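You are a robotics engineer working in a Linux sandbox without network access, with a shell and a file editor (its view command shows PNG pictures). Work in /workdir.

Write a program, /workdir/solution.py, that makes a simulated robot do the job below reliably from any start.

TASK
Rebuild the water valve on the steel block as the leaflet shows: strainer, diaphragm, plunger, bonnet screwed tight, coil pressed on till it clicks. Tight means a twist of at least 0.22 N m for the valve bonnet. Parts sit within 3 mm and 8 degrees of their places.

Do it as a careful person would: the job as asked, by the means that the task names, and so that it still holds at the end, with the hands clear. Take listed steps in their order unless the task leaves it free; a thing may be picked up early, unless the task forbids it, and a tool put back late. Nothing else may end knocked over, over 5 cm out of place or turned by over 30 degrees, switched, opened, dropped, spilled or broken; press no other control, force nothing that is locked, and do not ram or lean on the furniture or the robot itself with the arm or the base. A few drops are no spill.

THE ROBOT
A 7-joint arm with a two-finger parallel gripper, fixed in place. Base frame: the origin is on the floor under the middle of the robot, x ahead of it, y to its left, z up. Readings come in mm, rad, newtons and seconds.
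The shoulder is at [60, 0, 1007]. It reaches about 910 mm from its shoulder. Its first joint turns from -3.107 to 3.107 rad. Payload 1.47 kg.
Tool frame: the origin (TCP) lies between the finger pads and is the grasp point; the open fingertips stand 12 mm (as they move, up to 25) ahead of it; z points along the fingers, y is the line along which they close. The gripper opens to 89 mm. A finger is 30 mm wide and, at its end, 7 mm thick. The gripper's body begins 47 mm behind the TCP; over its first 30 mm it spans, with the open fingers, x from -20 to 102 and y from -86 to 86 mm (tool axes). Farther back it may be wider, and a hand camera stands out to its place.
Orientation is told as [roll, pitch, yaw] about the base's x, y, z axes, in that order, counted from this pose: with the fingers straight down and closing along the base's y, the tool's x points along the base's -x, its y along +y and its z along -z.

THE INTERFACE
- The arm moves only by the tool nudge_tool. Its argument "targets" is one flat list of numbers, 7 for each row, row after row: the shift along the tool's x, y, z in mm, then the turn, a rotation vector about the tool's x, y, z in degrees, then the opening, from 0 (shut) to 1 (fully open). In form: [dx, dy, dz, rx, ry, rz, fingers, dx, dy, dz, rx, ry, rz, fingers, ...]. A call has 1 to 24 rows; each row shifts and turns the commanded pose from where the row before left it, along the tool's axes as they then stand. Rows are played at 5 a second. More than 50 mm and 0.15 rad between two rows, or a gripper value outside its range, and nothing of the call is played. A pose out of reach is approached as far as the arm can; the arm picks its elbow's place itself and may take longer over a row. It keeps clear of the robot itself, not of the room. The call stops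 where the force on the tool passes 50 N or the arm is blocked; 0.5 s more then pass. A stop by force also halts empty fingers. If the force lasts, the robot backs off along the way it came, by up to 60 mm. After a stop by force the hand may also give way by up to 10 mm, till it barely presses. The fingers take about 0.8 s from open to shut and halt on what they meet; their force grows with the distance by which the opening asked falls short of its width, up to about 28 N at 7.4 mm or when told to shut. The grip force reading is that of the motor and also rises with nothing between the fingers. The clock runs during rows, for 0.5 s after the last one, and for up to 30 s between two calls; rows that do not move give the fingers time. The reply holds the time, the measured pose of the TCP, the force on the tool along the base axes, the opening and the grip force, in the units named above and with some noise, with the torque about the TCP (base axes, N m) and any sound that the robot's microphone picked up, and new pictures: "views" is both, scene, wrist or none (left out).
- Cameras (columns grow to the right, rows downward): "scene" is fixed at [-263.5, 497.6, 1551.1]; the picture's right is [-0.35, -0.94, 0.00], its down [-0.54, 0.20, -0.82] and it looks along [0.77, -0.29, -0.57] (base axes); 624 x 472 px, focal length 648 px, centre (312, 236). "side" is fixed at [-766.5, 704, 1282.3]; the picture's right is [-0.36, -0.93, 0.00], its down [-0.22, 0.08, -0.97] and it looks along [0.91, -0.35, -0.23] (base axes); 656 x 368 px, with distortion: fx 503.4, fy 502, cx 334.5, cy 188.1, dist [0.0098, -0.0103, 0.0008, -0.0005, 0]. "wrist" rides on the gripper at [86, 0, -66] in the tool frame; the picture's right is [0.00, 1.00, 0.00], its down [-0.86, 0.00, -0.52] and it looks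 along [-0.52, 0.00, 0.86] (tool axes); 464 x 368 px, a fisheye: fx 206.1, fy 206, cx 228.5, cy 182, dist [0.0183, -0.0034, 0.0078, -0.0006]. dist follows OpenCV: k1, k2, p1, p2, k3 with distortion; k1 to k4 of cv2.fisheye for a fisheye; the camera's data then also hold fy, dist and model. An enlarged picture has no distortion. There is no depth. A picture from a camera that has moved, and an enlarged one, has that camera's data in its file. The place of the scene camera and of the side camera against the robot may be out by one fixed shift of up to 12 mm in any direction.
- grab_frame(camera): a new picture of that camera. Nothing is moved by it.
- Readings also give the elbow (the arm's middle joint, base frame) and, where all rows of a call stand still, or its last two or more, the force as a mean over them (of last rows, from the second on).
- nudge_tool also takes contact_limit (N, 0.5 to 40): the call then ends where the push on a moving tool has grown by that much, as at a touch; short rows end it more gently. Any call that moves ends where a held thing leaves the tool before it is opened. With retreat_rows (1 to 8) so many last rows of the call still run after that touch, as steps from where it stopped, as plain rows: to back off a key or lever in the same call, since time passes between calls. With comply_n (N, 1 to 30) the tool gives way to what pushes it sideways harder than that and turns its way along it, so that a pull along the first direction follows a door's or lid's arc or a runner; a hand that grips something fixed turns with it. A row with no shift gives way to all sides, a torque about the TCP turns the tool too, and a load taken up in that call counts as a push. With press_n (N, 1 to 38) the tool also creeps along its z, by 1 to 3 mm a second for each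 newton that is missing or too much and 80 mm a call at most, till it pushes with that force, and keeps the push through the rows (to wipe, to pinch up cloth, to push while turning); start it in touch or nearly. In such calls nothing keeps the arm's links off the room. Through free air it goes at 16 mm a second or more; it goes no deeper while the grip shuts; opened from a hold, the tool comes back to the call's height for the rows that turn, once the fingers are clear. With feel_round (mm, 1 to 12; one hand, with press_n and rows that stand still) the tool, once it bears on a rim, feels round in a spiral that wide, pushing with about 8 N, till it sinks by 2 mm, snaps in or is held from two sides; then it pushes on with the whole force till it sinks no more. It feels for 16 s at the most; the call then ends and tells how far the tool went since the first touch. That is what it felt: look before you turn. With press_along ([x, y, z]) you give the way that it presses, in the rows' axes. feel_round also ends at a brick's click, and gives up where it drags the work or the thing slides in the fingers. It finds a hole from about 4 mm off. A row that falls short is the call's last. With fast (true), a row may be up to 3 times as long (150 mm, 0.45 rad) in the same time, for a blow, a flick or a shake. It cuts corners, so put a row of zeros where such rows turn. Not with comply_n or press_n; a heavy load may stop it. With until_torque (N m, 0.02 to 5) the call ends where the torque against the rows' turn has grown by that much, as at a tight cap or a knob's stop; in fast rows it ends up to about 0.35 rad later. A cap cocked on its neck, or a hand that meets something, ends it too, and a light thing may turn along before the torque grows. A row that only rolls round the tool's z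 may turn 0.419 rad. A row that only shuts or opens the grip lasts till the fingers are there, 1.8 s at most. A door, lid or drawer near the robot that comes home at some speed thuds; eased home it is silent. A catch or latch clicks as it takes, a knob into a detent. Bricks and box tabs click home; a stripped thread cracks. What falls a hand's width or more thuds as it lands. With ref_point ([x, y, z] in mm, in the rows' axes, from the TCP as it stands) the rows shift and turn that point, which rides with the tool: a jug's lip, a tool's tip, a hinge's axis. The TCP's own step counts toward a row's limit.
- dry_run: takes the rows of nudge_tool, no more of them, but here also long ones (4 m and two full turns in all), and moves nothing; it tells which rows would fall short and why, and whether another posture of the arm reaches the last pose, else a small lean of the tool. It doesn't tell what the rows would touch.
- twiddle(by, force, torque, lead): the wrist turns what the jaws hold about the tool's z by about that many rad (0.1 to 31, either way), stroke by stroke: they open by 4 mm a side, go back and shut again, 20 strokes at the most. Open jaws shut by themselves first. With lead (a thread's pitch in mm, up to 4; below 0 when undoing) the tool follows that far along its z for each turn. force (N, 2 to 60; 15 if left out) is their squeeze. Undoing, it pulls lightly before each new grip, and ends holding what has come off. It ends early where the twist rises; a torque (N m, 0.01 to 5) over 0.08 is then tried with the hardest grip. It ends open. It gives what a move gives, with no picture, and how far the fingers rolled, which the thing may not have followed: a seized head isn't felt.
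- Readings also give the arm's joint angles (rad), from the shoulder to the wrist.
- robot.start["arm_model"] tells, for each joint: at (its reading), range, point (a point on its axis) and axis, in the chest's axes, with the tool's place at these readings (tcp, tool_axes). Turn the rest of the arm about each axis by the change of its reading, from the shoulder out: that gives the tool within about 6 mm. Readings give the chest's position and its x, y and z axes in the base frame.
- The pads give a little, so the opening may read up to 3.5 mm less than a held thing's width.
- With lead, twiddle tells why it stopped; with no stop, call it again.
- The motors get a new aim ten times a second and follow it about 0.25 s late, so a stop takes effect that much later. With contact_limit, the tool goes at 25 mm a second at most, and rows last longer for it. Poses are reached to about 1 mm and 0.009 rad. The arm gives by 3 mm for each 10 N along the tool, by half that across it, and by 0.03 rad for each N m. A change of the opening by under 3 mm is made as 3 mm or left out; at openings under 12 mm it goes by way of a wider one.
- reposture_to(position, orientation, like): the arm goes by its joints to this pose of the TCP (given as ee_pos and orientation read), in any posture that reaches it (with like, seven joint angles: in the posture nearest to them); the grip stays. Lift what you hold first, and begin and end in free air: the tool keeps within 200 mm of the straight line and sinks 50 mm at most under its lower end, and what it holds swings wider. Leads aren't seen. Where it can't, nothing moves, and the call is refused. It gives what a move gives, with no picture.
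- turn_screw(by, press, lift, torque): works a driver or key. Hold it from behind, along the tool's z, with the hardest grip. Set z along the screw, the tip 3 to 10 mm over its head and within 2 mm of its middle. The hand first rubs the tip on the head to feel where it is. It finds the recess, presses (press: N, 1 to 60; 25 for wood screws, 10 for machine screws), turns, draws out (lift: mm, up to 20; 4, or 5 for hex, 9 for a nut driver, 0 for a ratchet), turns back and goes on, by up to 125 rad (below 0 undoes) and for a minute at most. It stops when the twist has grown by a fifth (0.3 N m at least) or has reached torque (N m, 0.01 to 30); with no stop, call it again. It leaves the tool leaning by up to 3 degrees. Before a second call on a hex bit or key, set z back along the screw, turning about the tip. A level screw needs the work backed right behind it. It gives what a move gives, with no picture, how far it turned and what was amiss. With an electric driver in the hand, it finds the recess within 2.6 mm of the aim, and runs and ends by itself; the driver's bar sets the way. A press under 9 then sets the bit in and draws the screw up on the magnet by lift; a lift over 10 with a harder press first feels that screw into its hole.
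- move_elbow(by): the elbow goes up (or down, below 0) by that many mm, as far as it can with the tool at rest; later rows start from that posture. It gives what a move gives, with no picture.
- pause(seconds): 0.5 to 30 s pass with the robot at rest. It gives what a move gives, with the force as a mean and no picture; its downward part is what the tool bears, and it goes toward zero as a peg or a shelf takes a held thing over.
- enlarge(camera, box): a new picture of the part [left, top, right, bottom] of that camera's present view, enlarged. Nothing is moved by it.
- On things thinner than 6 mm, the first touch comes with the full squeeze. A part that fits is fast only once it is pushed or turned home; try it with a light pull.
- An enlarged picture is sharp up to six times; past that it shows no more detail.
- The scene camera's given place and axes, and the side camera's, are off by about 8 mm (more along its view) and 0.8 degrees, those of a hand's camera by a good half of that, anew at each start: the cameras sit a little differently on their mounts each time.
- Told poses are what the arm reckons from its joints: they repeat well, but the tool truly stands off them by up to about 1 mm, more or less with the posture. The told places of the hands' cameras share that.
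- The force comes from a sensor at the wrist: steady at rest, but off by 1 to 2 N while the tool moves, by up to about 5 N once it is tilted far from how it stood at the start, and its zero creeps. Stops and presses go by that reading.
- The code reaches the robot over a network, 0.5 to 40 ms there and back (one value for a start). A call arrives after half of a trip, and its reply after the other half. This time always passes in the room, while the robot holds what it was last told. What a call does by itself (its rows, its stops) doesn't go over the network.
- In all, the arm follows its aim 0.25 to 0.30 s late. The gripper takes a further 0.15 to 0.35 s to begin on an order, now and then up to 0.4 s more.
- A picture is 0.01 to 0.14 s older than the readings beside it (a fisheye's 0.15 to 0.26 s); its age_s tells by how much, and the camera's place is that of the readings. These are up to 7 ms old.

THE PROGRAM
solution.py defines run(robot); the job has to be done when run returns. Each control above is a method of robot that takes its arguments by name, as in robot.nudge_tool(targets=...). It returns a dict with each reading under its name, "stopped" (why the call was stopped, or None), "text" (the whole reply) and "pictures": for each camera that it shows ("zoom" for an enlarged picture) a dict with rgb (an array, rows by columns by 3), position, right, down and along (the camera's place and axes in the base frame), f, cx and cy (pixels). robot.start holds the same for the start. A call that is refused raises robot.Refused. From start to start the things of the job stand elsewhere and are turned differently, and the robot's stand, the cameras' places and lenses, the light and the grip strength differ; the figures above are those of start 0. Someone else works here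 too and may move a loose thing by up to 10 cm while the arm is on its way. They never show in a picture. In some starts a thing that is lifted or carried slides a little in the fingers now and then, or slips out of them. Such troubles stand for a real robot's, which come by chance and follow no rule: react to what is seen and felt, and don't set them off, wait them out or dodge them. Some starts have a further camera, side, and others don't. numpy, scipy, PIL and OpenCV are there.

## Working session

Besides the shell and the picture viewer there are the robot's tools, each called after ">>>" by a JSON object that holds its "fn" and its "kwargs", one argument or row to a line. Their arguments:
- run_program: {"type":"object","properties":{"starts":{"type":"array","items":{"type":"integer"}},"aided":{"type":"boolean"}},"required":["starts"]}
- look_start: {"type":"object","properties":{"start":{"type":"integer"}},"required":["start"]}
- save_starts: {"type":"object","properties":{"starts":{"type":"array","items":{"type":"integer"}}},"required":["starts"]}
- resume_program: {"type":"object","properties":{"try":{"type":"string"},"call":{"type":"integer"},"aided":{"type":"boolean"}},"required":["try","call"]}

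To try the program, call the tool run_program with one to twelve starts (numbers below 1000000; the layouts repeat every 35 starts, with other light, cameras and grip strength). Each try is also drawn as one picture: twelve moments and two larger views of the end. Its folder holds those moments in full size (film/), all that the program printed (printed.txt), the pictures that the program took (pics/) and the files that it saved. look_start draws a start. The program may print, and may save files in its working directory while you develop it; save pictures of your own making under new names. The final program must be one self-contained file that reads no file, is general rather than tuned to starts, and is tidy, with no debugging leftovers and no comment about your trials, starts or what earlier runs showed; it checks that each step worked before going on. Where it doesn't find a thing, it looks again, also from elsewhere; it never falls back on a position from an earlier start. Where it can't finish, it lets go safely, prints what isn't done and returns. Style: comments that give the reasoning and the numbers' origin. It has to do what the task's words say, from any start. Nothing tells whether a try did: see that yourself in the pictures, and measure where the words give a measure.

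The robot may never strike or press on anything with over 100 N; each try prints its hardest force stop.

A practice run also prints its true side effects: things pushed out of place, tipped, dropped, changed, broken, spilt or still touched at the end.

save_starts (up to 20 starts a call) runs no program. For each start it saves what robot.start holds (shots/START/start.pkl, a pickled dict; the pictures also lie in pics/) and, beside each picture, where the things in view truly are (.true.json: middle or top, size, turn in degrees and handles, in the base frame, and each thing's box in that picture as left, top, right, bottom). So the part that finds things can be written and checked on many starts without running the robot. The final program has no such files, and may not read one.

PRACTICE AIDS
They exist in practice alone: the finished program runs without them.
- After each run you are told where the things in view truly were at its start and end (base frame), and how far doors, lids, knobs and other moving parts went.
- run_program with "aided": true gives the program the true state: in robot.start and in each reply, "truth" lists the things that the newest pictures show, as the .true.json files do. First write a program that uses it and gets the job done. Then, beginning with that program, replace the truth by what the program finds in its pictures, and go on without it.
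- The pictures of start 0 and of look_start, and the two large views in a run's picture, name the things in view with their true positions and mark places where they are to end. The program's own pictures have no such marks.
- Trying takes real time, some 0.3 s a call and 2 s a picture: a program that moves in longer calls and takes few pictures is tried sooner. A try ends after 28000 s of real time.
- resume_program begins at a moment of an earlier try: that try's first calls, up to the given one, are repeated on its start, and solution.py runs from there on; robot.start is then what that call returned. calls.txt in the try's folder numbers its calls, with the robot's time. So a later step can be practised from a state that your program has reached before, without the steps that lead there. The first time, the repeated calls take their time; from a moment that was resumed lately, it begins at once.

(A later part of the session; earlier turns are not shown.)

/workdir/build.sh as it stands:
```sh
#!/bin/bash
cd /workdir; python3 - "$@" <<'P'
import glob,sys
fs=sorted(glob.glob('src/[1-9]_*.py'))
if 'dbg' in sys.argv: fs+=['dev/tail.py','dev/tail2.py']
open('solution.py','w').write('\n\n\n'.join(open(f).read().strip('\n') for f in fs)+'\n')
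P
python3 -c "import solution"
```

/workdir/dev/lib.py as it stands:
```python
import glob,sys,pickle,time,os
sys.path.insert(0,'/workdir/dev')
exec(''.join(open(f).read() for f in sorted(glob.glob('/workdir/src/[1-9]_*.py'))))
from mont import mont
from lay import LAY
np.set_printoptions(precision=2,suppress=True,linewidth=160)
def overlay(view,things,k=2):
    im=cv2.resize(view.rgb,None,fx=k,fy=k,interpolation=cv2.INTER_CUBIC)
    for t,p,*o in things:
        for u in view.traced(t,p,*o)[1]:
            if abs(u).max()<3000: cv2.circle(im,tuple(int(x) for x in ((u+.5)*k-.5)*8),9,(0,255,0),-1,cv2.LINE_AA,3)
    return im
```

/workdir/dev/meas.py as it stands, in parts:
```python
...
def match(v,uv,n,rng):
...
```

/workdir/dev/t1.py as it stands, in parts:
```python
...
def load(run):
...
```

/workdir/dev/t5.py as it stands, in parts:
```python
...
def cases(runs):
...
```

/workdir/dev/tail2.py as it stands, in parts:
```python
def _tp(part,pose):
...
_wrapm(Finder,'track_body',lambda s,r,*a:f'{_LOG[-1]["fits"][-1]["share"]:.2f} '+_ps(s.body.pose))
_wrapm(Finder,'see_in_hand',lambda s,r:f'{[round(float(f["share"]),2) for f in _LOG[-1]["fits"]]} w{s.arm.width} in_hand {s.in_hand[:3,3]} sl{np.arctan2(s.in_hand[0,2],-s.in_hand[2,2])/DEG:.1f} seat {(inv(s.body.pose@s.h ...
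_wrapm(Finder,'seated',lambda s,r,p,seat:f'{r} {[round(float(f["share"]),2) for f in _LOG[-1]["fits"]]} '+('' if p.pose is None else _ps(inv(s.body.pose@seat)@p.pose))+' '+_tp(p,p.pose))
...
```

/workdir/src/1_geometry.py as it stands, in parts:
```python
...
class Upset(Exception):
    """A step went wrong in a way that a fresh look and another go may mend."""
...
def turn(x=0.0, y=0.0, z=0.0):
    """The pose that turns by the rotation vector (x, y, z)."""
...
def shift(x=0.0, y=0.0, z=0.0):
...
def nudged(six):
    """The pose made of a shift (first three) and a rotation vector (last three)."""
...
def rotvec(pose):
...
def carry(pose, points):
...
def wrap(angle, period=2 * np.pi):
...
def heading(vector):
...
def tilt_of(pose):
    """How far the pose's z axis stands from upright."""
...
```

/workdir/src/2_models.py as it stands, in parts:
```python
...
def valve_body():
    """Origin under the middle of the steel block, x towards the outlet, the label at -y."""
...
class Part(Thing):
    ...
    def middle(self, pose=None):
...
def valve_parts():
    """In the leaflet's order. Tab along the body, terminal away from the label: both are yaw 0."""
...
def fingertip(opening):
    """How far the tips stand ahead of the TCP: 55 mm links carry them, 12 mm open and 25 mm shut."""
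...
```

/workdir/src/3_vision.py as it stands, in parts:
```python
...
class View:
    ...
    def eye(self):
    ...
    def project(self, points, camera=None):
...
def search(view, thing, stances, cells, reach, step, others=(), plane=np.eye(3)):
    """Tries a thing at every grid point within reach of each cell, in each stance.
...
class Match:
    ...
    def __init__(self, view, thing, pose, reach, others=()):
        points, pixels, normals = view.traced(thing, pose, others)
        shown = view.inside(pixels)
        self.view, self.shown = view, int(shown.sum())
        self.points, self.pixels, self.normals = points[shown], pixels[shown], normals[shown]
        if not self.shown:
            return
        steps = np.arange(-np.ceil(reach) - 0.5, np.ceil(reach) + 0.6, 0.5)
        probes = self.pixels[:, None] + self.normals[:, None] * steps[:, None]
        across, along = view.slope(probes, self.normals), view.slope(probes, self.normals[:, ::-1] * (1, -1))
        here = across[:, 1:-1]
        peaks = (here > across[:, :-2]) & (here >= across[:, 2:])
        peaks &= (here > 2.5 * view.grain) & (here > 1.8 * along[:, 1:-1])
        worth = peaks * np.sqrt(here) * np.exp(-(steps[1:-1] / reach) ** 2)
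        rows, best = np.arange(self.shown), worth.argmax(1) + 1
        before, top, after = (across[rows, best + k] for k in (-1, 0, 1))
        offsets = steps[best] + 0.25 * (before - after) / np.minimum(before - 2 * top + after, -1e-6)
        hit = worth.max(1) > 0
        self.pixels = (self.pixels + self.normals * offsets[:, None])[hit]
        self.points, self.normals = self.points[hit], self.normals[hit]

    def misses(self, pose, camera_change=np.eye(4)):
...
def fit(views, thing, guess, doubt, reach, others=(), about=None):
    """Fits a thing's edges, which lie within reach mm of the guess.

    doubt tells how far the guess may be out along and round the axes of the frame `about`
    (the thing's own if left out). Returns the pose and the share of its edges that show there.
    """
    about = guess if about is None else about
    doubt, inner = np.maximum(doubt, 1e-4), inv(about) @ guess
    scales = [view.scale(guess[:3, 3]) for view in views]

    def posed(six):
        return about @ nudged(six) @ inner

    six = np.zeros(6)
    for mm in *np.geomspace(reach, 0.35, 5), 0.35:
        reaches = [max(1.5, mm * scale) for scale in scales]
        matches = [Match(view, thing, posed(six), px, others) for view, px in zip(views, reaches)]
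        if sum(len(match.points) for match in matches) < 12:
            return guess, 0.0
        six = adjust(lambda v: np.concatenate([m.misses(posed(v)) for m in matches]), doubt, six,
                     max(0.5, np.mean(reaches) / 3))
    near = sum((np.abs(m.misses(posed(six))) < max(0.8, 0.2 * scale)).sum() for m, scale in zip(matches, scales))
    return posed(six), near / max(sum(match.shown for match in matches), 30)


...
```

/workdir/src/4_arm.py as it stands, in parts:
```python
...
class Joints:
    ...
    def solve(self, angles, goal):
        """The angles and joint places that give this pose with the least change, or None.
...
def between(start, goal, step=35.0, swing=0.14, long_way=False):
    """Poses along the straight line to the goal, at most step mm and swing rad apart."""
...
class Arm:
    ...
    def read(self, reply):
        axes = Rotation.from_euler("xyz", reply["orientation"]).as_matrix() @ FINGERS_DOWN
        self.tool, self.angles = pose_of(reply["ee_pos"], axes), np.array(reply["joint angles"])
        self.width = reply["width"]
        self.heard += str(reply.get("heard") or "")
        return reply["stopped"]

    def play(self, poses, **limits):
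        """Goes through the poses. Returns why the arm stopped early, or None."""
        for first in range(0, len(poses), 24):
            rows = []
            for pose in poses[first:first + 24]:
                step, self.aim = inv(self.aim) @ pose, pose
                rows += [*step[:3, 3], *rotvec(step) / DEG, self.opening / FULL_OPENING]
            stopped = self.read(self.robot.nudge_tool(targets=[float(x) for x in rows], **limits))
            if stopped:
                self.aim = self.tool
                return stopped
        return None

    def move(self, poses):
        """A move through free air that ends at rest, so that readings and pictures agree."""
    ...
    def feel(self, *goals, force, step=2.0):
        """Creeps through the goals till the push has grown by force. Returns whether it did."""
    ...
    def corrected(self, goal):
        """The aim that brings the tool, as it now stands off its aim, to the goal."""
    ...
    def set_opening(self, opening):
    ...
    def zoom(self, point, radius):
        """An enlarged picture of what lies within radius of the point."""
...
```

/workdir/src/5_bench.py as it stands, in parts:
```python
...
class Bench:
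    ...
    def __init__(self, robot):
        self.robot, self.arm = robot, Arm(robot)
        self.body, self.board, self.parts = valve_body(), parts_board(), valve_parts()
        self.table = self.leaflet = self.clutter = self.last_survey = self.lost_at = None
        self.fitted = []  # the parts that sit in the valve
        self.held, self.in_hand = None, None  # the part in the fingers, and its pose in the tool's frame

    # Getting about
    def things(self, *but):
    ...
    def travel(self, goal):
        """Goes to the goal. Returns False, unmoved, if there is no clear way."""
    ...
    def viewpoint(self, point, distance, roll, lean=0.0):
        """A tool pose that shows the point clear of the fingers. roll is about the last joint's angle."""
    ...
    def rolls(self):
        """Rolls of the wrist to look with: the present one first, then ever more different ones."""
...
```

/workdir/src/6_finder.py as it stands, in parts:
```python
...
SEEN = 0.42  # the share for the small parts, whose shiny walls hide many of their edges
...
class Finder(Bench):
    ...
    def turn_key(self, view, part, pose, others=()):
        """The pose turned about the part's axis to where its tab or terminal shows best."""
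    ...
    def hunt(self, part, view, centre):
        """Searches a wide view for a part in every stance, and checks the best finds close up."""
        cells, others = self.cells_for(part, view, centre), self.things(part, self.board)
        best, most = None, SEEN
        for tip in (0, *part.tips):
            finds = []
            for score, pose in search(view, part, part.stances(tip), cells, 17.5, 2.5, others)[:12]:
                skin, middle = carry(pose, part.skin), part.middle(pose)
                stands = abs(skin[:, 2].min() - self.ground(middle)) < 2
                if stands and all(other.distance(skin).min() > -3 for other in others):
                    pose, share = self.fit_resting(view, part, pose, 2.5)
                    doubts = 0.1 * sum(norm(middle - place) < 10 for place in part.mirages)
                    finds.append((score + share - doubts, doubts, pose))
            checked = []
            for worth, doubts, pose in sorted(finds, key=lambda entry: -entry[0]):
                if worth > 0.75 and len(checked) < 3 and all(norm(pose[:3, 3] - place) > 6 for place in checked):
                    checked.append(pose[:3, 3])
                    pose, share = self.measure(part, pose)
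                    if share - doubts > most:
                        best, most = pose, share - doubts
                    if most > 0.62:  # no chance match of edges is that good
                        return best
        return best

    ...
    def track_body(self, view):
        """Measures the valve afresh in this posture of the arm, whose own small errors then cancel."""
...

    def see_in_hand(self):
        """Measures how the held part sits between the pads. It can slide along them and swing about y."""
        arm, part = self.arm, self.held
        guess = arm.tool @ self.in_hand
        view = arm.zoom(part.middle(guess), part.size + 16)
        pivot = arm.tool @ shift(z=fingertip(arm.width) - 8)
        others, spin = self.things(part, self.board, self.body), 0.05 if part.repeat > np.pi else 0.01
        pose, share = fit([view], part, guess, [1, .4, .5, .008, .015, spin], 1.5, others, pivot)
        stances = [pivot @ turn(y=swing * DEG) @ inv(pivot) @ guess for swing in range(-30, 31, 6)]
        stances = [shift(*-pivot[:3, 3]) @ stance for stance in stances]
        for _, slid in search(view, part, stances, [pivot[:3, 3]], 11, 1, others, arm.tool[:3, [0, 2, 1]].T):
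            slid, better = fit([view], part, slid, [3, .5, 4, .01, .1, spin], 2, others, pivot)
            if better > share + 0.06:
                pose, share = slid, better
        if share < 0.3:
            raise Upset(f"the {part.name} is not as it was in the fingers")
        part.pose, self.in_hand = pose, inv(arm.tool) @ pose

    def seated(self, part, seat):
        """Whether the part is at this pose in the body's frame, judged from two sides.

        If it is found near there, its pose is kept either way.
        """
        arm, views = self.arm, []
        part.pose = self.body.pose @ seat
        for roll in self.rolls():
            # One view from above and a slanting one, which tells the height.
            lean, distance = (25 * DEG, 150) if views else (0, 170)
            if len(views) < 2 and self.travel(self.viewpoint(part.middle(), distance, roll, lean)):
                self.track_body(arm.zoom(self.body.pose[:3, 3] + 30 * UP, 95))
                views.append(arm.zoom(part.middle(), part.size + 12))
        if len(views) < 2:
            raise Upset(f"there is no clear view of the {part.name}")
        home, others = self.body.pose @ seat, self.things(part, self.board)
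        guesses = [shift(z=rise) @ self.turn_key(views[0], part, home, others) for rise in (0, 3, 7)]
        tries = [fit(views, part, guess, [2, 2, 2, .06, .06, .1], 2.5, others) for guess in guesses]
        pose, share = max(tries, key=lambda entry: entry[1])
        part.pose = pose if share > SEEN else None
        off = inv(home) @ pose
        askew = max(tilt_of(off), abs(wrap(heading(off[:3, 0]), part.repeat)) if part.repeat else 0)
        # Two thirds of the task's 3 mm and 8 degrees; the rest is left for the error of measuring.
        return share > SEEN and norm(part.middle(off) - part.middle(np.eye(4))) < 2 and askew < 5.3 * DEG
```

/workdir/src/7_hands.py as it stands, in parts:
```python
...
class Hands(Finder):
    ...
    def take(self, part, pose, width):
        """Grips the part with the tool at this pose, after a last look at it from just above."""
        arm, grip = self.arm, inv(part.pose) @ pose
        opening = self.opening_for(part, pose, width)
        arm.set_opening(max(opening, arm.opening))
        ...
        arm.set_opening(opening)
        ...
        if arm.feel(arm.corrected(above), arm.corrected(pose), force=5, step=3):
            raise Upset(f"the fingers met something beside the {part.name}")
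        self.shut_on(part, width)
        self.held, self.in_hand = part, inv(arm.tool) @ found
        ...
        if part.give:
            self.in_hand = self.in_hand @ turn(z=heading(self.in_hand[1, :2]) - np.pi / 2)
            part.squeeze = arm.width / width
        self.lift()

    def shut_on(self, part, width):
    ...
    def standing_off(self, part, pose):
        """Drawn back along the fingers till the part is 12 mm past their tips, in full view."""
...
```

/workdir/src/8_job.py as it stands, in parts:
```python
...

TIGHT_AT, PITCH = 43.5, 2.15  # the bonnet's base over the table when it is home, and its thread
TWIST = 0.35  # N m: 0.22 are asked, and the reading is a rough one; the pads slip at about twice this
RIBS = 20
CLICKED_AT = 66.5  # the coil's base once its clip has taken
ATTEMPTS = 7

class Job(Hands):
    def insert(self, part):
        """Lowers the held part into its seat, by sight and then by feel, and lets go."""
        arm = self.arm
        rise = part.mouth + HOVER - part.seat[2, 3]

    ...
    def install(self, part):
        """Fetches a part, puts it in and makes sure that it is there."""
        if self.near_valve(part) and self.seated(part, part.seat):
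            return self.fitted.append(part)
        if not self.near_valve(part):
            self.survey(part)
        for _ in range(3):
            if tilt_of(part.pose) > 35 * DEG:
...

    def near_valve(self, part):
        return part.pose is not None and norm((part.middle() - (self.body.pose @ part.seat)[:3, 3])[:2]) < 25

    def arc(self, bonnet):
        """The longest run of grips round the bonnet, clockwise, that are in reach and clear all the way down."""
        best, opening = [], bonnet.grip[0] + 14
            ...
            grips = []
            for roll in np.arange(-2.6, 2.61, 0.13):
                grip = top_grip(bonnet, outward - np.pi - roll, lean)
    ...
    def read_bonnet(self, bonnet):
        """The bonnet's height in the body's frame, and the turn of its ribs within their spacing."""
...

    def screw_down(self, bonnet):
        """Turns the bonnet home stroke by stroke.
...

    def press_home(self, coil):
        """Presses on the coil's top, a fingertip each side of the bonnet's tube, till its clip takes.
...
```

```bash
cd /workdir; python3 - <<'E'
def sub(f,a,b,c=1):
    s=open(f).read(); assert s.count(a)>=1,(f,a); open(f,'w').write(s.replace(a,b,c))
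f='src/3_vision.py'
sub(f,'''        self.view, self.shown = view, int(shown.sum())
        self.points, self.pixels, self.normals = points[shown], pixels[shown], normals[shown]
        if not self.shown:
            return
''','''        self.view, self.points, self.pixels, self.normals = view, points[shown], pixels[shown], normals[shown]
        self.sought = self.normals
        if not shown.any():
            return
''')
sub(f,'rows, best = np.arange(self.shown), worth','rows, best = np.arange(len(worth)), worth')
sub(f,'''    near = sum((np.abs(m.misses(posed(six))) < max(0.8, 0.2 * scale)).sum() for m, scale in zip(matches, scales))
    return posed(six), near / max(sum(match.shown for match in matches), 30)
''','''    # The share is that of the direction in which it is lowest: one long straight edge proves nothing.
    found = np.vstack([m.normals[np.abs(m.misses(posed(six))) < max(0.8, 0.3 * scale)]
                       for m, scale in zip(matches, scales)])
    sought = np.vstack([match.sought for match in matches])
    shares = np.linalg.eigvals(np.linalg.solve(sought.T @ sought + 2 * np.eye(2), found.T @ found))
    return posed(six), shares.real.min()
''')
f='src/4_arm.py'
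sub(f,'''                step, self.aim = inv(self.aim) @ pose, pose
                rows += [*step[:3, 3], *rotvec(step) / DEG, self.opening / FULL_OPENING]
''','''                # The robot rounds each row's shift to 0.1 mm; what that leaves out goes into the next row.
                step = inv(self.aim) @ pose
                shifts, turns = np.round(step[:3, 3], 1), np.round(rotvec(step) / DEG, 2)
                self.aim = self.aim @ nudged([*shifts, *turns * DEG])
                rows += [*shifts, *turns, self.opening / FULL_OPENING]
''')
sub(f,'''        self.width = reply["width"]
''','''        self.width, self.torque = reply["width"], np.array(reply["ft_torque"])
''')
E
cd dev; cat > t6.py <<'E'
from t5 import *
S=collections.defaultdict(list)
for run,i,v,t,f,oth,e,dt,l in cases(sys.argv[1:]):
    pose,sh=fit([v],t,f['pose'],[1,1,.5,.01,.01,.02],.6,oth)
    S[t.name,'true' if e<4 and dt<8 else 'false','held' if l['width']<47 and norm(l['tool'][:3,3]-pose[:3,3])<50 else 'free'].append(round(float(sh),2))
for k in sorted(S): print(k,sorted(S[k]))
E
python3 t6.py 018_start0 018_start19 | cut -c1-600; cat > t7.py <<'E'
from t1 import *
for run in sys.argv[1:]:
    L,V=load(run); b=valve_body(); out=[]
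    P={p.name:p for p in valve_parts()}
    import copy
    for l,v in zip(L,V):
        F=[f for f in l['fits'] if f['name']=='valve body']
        if F:
            f=F[-1]; oth=[]
            for n,p in f['others']:
                if n in P: o=copy.copy(P[n]); o.pose=p; oth.append(o)
            out.append(round(float(fit([v],b,f['pose'],[8,8,8,.01,.01,.05],2,oth)[1]),2))
    print(out)
E
python3 t7.py 018_start0 018_start19 017_start3 017_start30
```

```text
('bonnet', 'false', 'free') [0.0, 0.01, 0.01, 0.01, 0.01, 0.01, 0.02, 0.02, 0.02, 0.02, 0.02, 0.02, 0.02, 0.02, 0.02, 0.02, 0.03, 0.03, 0.03, 0.03, 0.03, 0.03, 0.03, 0.03, 0.03, 0.03, 0.03, 0.04, 0.04, 0.04, 0.05, 0.05, 0.05, 0.05, 0.05, 0.05, 0.05, 0.06, 0.06, 0.06, 0.06, 0.06, 0.06, 0.06, 0.06, 0.07, 0.07, 0.07, 0.08, 0.08, 0.08, 0.08, 0.08, 0.09, 0.09, 0.09, 0.09, 0.1, 0.1, 0.1, 0.1, 0.11, 0.11, 0.12, 0.12, 0.13, 0.13, 0.13, 0.13, 0.14, 0.15, 0.15, 0.15, 0.15, 0.19, 0.23, 0.24, 0.27, 0.27, 0.32]
('bonnet', 'true', 'free') [0.63, 0.64, 0.64, 0.65, 0.66, 0.66, 0.66, 0.67, 0.67, 0.67, 0.68, 0.69, 0.69, 0.69, 0.71, 0.71, 0.73, 0.75, 0.75, 0.77]
('coil', 'true', 'free') [0.72, 0.73, 0.75, 0.83, 0.84, 0.85, 0.87]
('coil', 'true', 'held') [0.79, 0.83, 0.84]
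('diaphragm', 'true', 'free') [0.71, 0.75, 0.87, 0.89, 0.89, 0.89, 0.92]
('diaphragm', 'true', 'held') [0.59, 0.61, 0.64, 0.66, 0.67, 0.67, 0.68, 0.68, 0.72]
('plunger', 'false', 'free') [0.24, 0.51]
('plunger', 'true', 'free') [0.73, 0.8, 0.82, 0.85, 0.85, 0.87, 0.88, 0.91, 0.92]
('plunger', 'true', 'held') [0.5, 0.65, 0.67, 0.71, 0.72, 0.77]
('strainer', 'false', 'held') [0.33, 0.65, 0.66]
('strainer', 'true', 'free') [0.83, 0.84, 0.87, 0.88, 0.89, 0.9, 0.93]
('strainer', 'true', 'held') [0.5, 0.57, 0.63, 0.69, 0.7, 0.73, 0.73, 0.75, 0.75]
[0.09, 0.21, 0.15, 0.41, 0.33, 0.3, 0.37, 0.26, 0.32, 0.84, 0.78, 0.82, 0.76, 0.82, 0.78, 0.84, 0.82, 0.77, 0.77, 0.82, 0.84, 0.84, 0.79, 0.76, 0.81, 0.81, 0.72, 0.79, 0.79, 0.8, 0.78, 0.79, 0.85, 0.82, 0.83, 0.82]
[0.12, 0.09, 0.21, 0.53, 0.26, 0.23, 0.25, 0.31, 0.24, 0.92, 0.87, 0.7, 0.78, 0.76, 0.75, 0.86, 0.83, 0.78, 0.78, 0.85, 0.83, 0.85, 0.86, 0.83, 0.87, 0.85, 0.77, 0.78, 0.82, 0.76, 0.85, 0.76, 0.75, 0.79, 0.83, 0.77, 0.79, 0.81, 0.91, 0.9, 0.8, 0.87, 0.85, 0.74, 0.71, 0.74, 0.86]
[0.2, 0.0, 0.27, 0.33, 0.14, 0.22, 0.27, 0.24, 0.2]
[0.18, 0.14, 0.12, 0.29, 0.13, 0.19, 0.21, 0.21, 0.16]
```

```bash
cd /workdir; cat > dev/ed.py <<'E'
def sub(f,a,b,c=1):
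    f='/workdir/src/'+f; s=open(f).read(); assert s.count(a)>=1,(f,a); open(f,'w').write(s.replace(a,b,c))
def block(f,a,b,new):
    f='/workdir/src/'+f; s=open(f).read(); i=s.index(a); j=s.index(b,i) if b else len(s); open(f,'w').write(s[:i]+new+s[j:])
E
cd dev; python3 - <<'E'
from ed import *
f='6_finder.py'
block(f,'    def see_in_hand(self):','    def seated(','''    def see_in_hand(self):
        """Measures how the held part sits between the pads. It can slide along them and swing about y.

        One camera tells little along its line of sight, so the part is taken to be as it was
        gripped unless its picture has clearly changed.
        """
        arm, part = self.arm, self.held
        guess = arm.tool @ self.as_gripped
        view = arm.zoom(part.middle(guess), part.size + 16)
        pivot = arm.tool @ shift(z=fingertip(arm.width) - 8)
        others, spin = self.things(part, self.board, self.body), 0.05 if part.repeat > np.pi else 0.01
        pose, share = fit([view], part, guess, [1, 1, .3, .008, .012, spin], 1.5, others, pivot)
        stances = [turn(*pivot[:3, 1] * swing * DEG) @ shift(*-pivot[:3, 3]) @ guess for swing in range(-30, 31, 6)]
        for _, slid in search(view, part, stances, [pivot[:3, 3]], 11, 1, others, arm.tool[:3, [0, 2, 1]].T):
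            slid, better = fit([view], part, slid, [3, 1, 4, .01, .1, spin], 2, others, pivot)
            change = norm(view.project(carry(slid, part.skin)) - view.project(carry(pose, part.skin)), axis=1)
            if better > share + (0.05 if change.mean() > view.scale(pivot[:3, 3]) else 0.2):
                pose, share, self.as_gripped = slid, better, inv(arm.tool) @ slid
        if share < 0.3:
            raise Upset(f"the {part.name} is not as it was in the fingers")
        part.pose, self.in_hand = pose, inv(arm.tool) @ pose

''')
block(f,'        arm, views = self.arm, []\n        part.pose = self.body.pose @ seat',None,'''        arm, views = self.arm, []
        part.pose = self.body.pose @ seat
        for roll in self.rolls():
            # One view from above and a slanting one, which tells the height.
            lean, distance = (25 * DEG, 150) if views else (0, 170)
            if len(views) < 2 and self.travel(self.viewpoint(part.middle(), distance, roll, lean)):
                before = self.body.pose
                self.track_body(arm.zoom(before[:3, 3] + 30 * UP, 95))
                for view in views:  # the earlier view keeps its place against the valve
                    view.told = self.body.pose @ inv(before) @ view.told
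                views.append(arm.zoom(part.middle(self.body.pose @ seat), part.size + 12))
        if len(views) < 2:
            raise Upset(f"there is no clear view of the {part.name}")
        home, others = self.body.pose @ seat, self.things(part, self.board)
        guesses = [shift(z=rise) @ self.turn_key(views[0], part, home, others) for rise in (0, 3, 7)]
        tries = [fit(views, part, guess, [2, 2, 2, .06, .06, .1], 2.5, others) for guess in guesses]
        pose, share = max(tries, key=lambda entry: entry[1])
        part.pose, self.lost_at = pose if share > SEEN else None, home[:3, 3]
        off = inv(home) @ pose
        x, y, z = part.middle(off) - part.middle(np.eye(4))
        askew = max(tilt_of(off), abs(wrap(heading(off[:3, 0]), part.repeat)) if part.repeat else 0)
        # Two thirds of the task's 3 mm and 8 degrees; the rest is left for the error of measuring.
        return share > SEEN and np.hypot(x, y) < 2 and -3 < z < 2 and askew < 5.3 * DEG
''')
sub(f,'''            for score, pose in search(view, part, part.stances(tip), cells, 17.5, 2.5, others)[:12]:''',
'''            step = 2.5 if part.size < 25 else 3.5
            for score, pose in search(view, part, part.stances(tip), cells, 17.5, step, others)[:12]:''')
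sub(f,'worth > 0.75 and','worth > 0.6 and')
sub(f,'if most > 0.62:','if most > 0.65:')
sub('5_bench.py','''        self.held, self.in_hand = None, None  # the part in the fingers, and its pose in the tool's frame
''','''        # The part in the fingers, and its pose in the tool's frame: now, and when it was gripped or last slid.
        self.held = self.in_hand = self.as_gripped = None
''')
f='7_hands.py'
sub(f,'''            raise Upset(f"the fingers met something beside the {part.name}")
        self.shut_on''','''            if norm(arm.tool[:3, 3] - pose[:3, 3]) > 2.5:
                raise Upset(f"the fingers met something beside the {part.name}")
            arm.move([shift(z=1) @ arm.aim])  # that was the ground, a little higher than it looked
        self.shut_on''')
sub(f,'''            part.squeeze = arm.width / width
''','''            part.squeeze = arm.width / width
        self.as_gripped = self.in_hand
''')
sub(f,'arm, grip = self.arm, inv(part.pose) @ pose\n','arm = self.arm\n')
f='8_job.py'
sub(f,'TIGHT_AT, PITCH = 43.5, 2.15','TIGHT_AT, PITCH = 43.7, 2.3')
sub(f,'TWIST = 0.35  # N m: 0.22 are asked, and the reading is a rough one; the pads slip at about twice this','TWIST = 0.3  # N m: a third more than the 0.22 asked; the pads slip at about twice this')
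sub(f,'''        if self.near_valve(part) and self.seated(part, part.seat):
            return self.fitted.append(part)
        if not self.near_valve(part):
''','''        if self.near_valve(part) and self.seated(part, part.seat):
            return self.fitted.append(part)
        if part.pose is None or not self.near_valve(part):
''')
block(f,'    def near_valve(','    def arc(','''    def near_valve(self, part):
        place = self.lost_at if part.pose is None else part.middle()
        return place is not None and norm((place - (self.body.pose @ part.seat)[:3, 3])[:2]) < 25

''')
sub(f,'''        self.fitted.append(part)

''','''        self.fitted.append(part)
        self.lost_at = None

''')
sub(f,'''            return self.fitted.append(part)
''','''            self.lost_at = None
            return self.fitted.append(part)
''')
block(f,'    def screw_down(','    def press_home(','''    def bears_twist(self, bonnet, zero):
        """Winds the wrist up a degree at a time till the twist stands above TWIST for two readings at rest."""
        axis, borne = bonnet.pose[:3, 3], 0
        for _ in range(9):
            self.arm.play([shift(*axis) @ turn(z=0 if borne else -DEG) @ shift(*-axis) @ self.arm.aim])
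            borne = borne + 1 if self.arm.torque[2] - zero > TWIST else 0
            if borne == 2:
                return True
        return False

    def screw_down(self, bonnet):
        """Turns the bonnet home stroke by stroke.

        Ribs snatching at the pads also make the torque jump, so one reading proves nothing. It is
        tight once it is down and, in a fresh grip, bears the twist at rest while its ribs stay put.
        """
        arm, width, grips = self.arm, bonnet.grip[0], self.arc(bonnet)

        def pose_at(angle, height):
            return self.body.pose @ shift(CHAMBER_X, 0, height) @ turn(z=-angle) @ grips[0]

        arm.set_opening(width + 14)
        if not self.travel(self.standing_off(bonnet, pose_at(0, bonnet.pose[2, 3] - self.table))):
            raise Upset("there is no clear way to the bonnet")
        height, _ = self.read_bonnet(bonnet)
        if arm.feel(arm.corrected(pose_at(0, height)), force=5, step=3):
            raise Upset("the fingers met something beside the bonnet")
        arm.move([arm.aim])
        height, ribs = self.read_bonnet(bonnet)
        for stroke in range(30):
            # Briskly down to 0.7 mm short of home, as the height is good to half that; then slowly.
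            room, free = STRIDE * (len(grips) - 1), (height - TIGHT_AT - 0.7) / PITCH * 2 * np.pi
            brisk = free > 0.4
            angles = np.arange(0, min(room, free), STRIDE) if brisk else np.arange(0, min(room, 2.5), 0.04)
            heights, zero = height - PITCH * angles / (2 * np.pi), arm.torque[2]
            # Till the thread has taken, it is pressed on lightly: 1 mm of the arm's give is 2 to 3 N.
            press = 1.0 if height > bonnet.seat[2, 3] - 1 else 0.0
            poses = [arm.corrected(pose_at(angle, z - press)) for angle, z in zip(angles, heights)]
            self.shut_on(bonnet, width)
            stopped = arm.play(poses[1:], until_torque=2 * TWIST if brisk else TWIST)
            bore_it = stopped and height < TIGHT_AT + 1.5 and self.bears_twist(bonnet, zero)
            done = np.argmin([norm(rotvec(inv(pose) @ arm.tool)) for pose in poses])
            arm.set_opening(width + 14)
            bonnet.pose = shift(z=heights[done] - height) @ bonnet.pose
            back = np.linspace(angles[done], 0, int(angles[done] / STRIDE) + 2)
            arm.move([arm.corrected(pose_at(angle, heights[done])) for angle in back])
            before, (height, ribs) = ribs, self.read_bonnet(bonnet)
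            # Within one rib's spacing, the ribs tell how far it went.
            stood = angles[done] < 15 * DEG and abs(wrap(ribs - before, 2 * np.pi / RIBS)) < 3 * DEG
            if bore_it and stood and height < TIGHT_AT + 1:
                return arm.move(between(arm.aim, self.standing_off(bonnet, arm.aim), 8))
        raise Upset("the bonnet does not come tight")

''')
sub(f,'np.arange(-2.6, 2.61, 0.13)','np.arange(-2.6, 2.61, STRIDE)')
sub(f,'RIBS = 20\n','RIBS = 20\nSTRIDE = 0.13  # rad a row, of the 0.15 allowed\n')
E
cat >> tail2.py <<'E'
_bt=Job.bears_twist
def _b(self,b,z):
    r=_bt(self,b,z); print('      bears',r,self.arm.torque,z); return r
Job.bears_twist=_b
E
python3 - <<'E'
s=open('/workdir/dev/tail2.py').read()
s=s.replace("+_tp(s.held,s.held.pose))","+_tp(s.held,s.held.pose)+f' TH{carry(inv(s.arm.tool),np.array(_T[s.held.name][\"centre\"]))}')")
open('/workdir/dev/tail2.py','w').write(s)
E
cd ..; ./build.sh dbg
```

```text
(no output)
```

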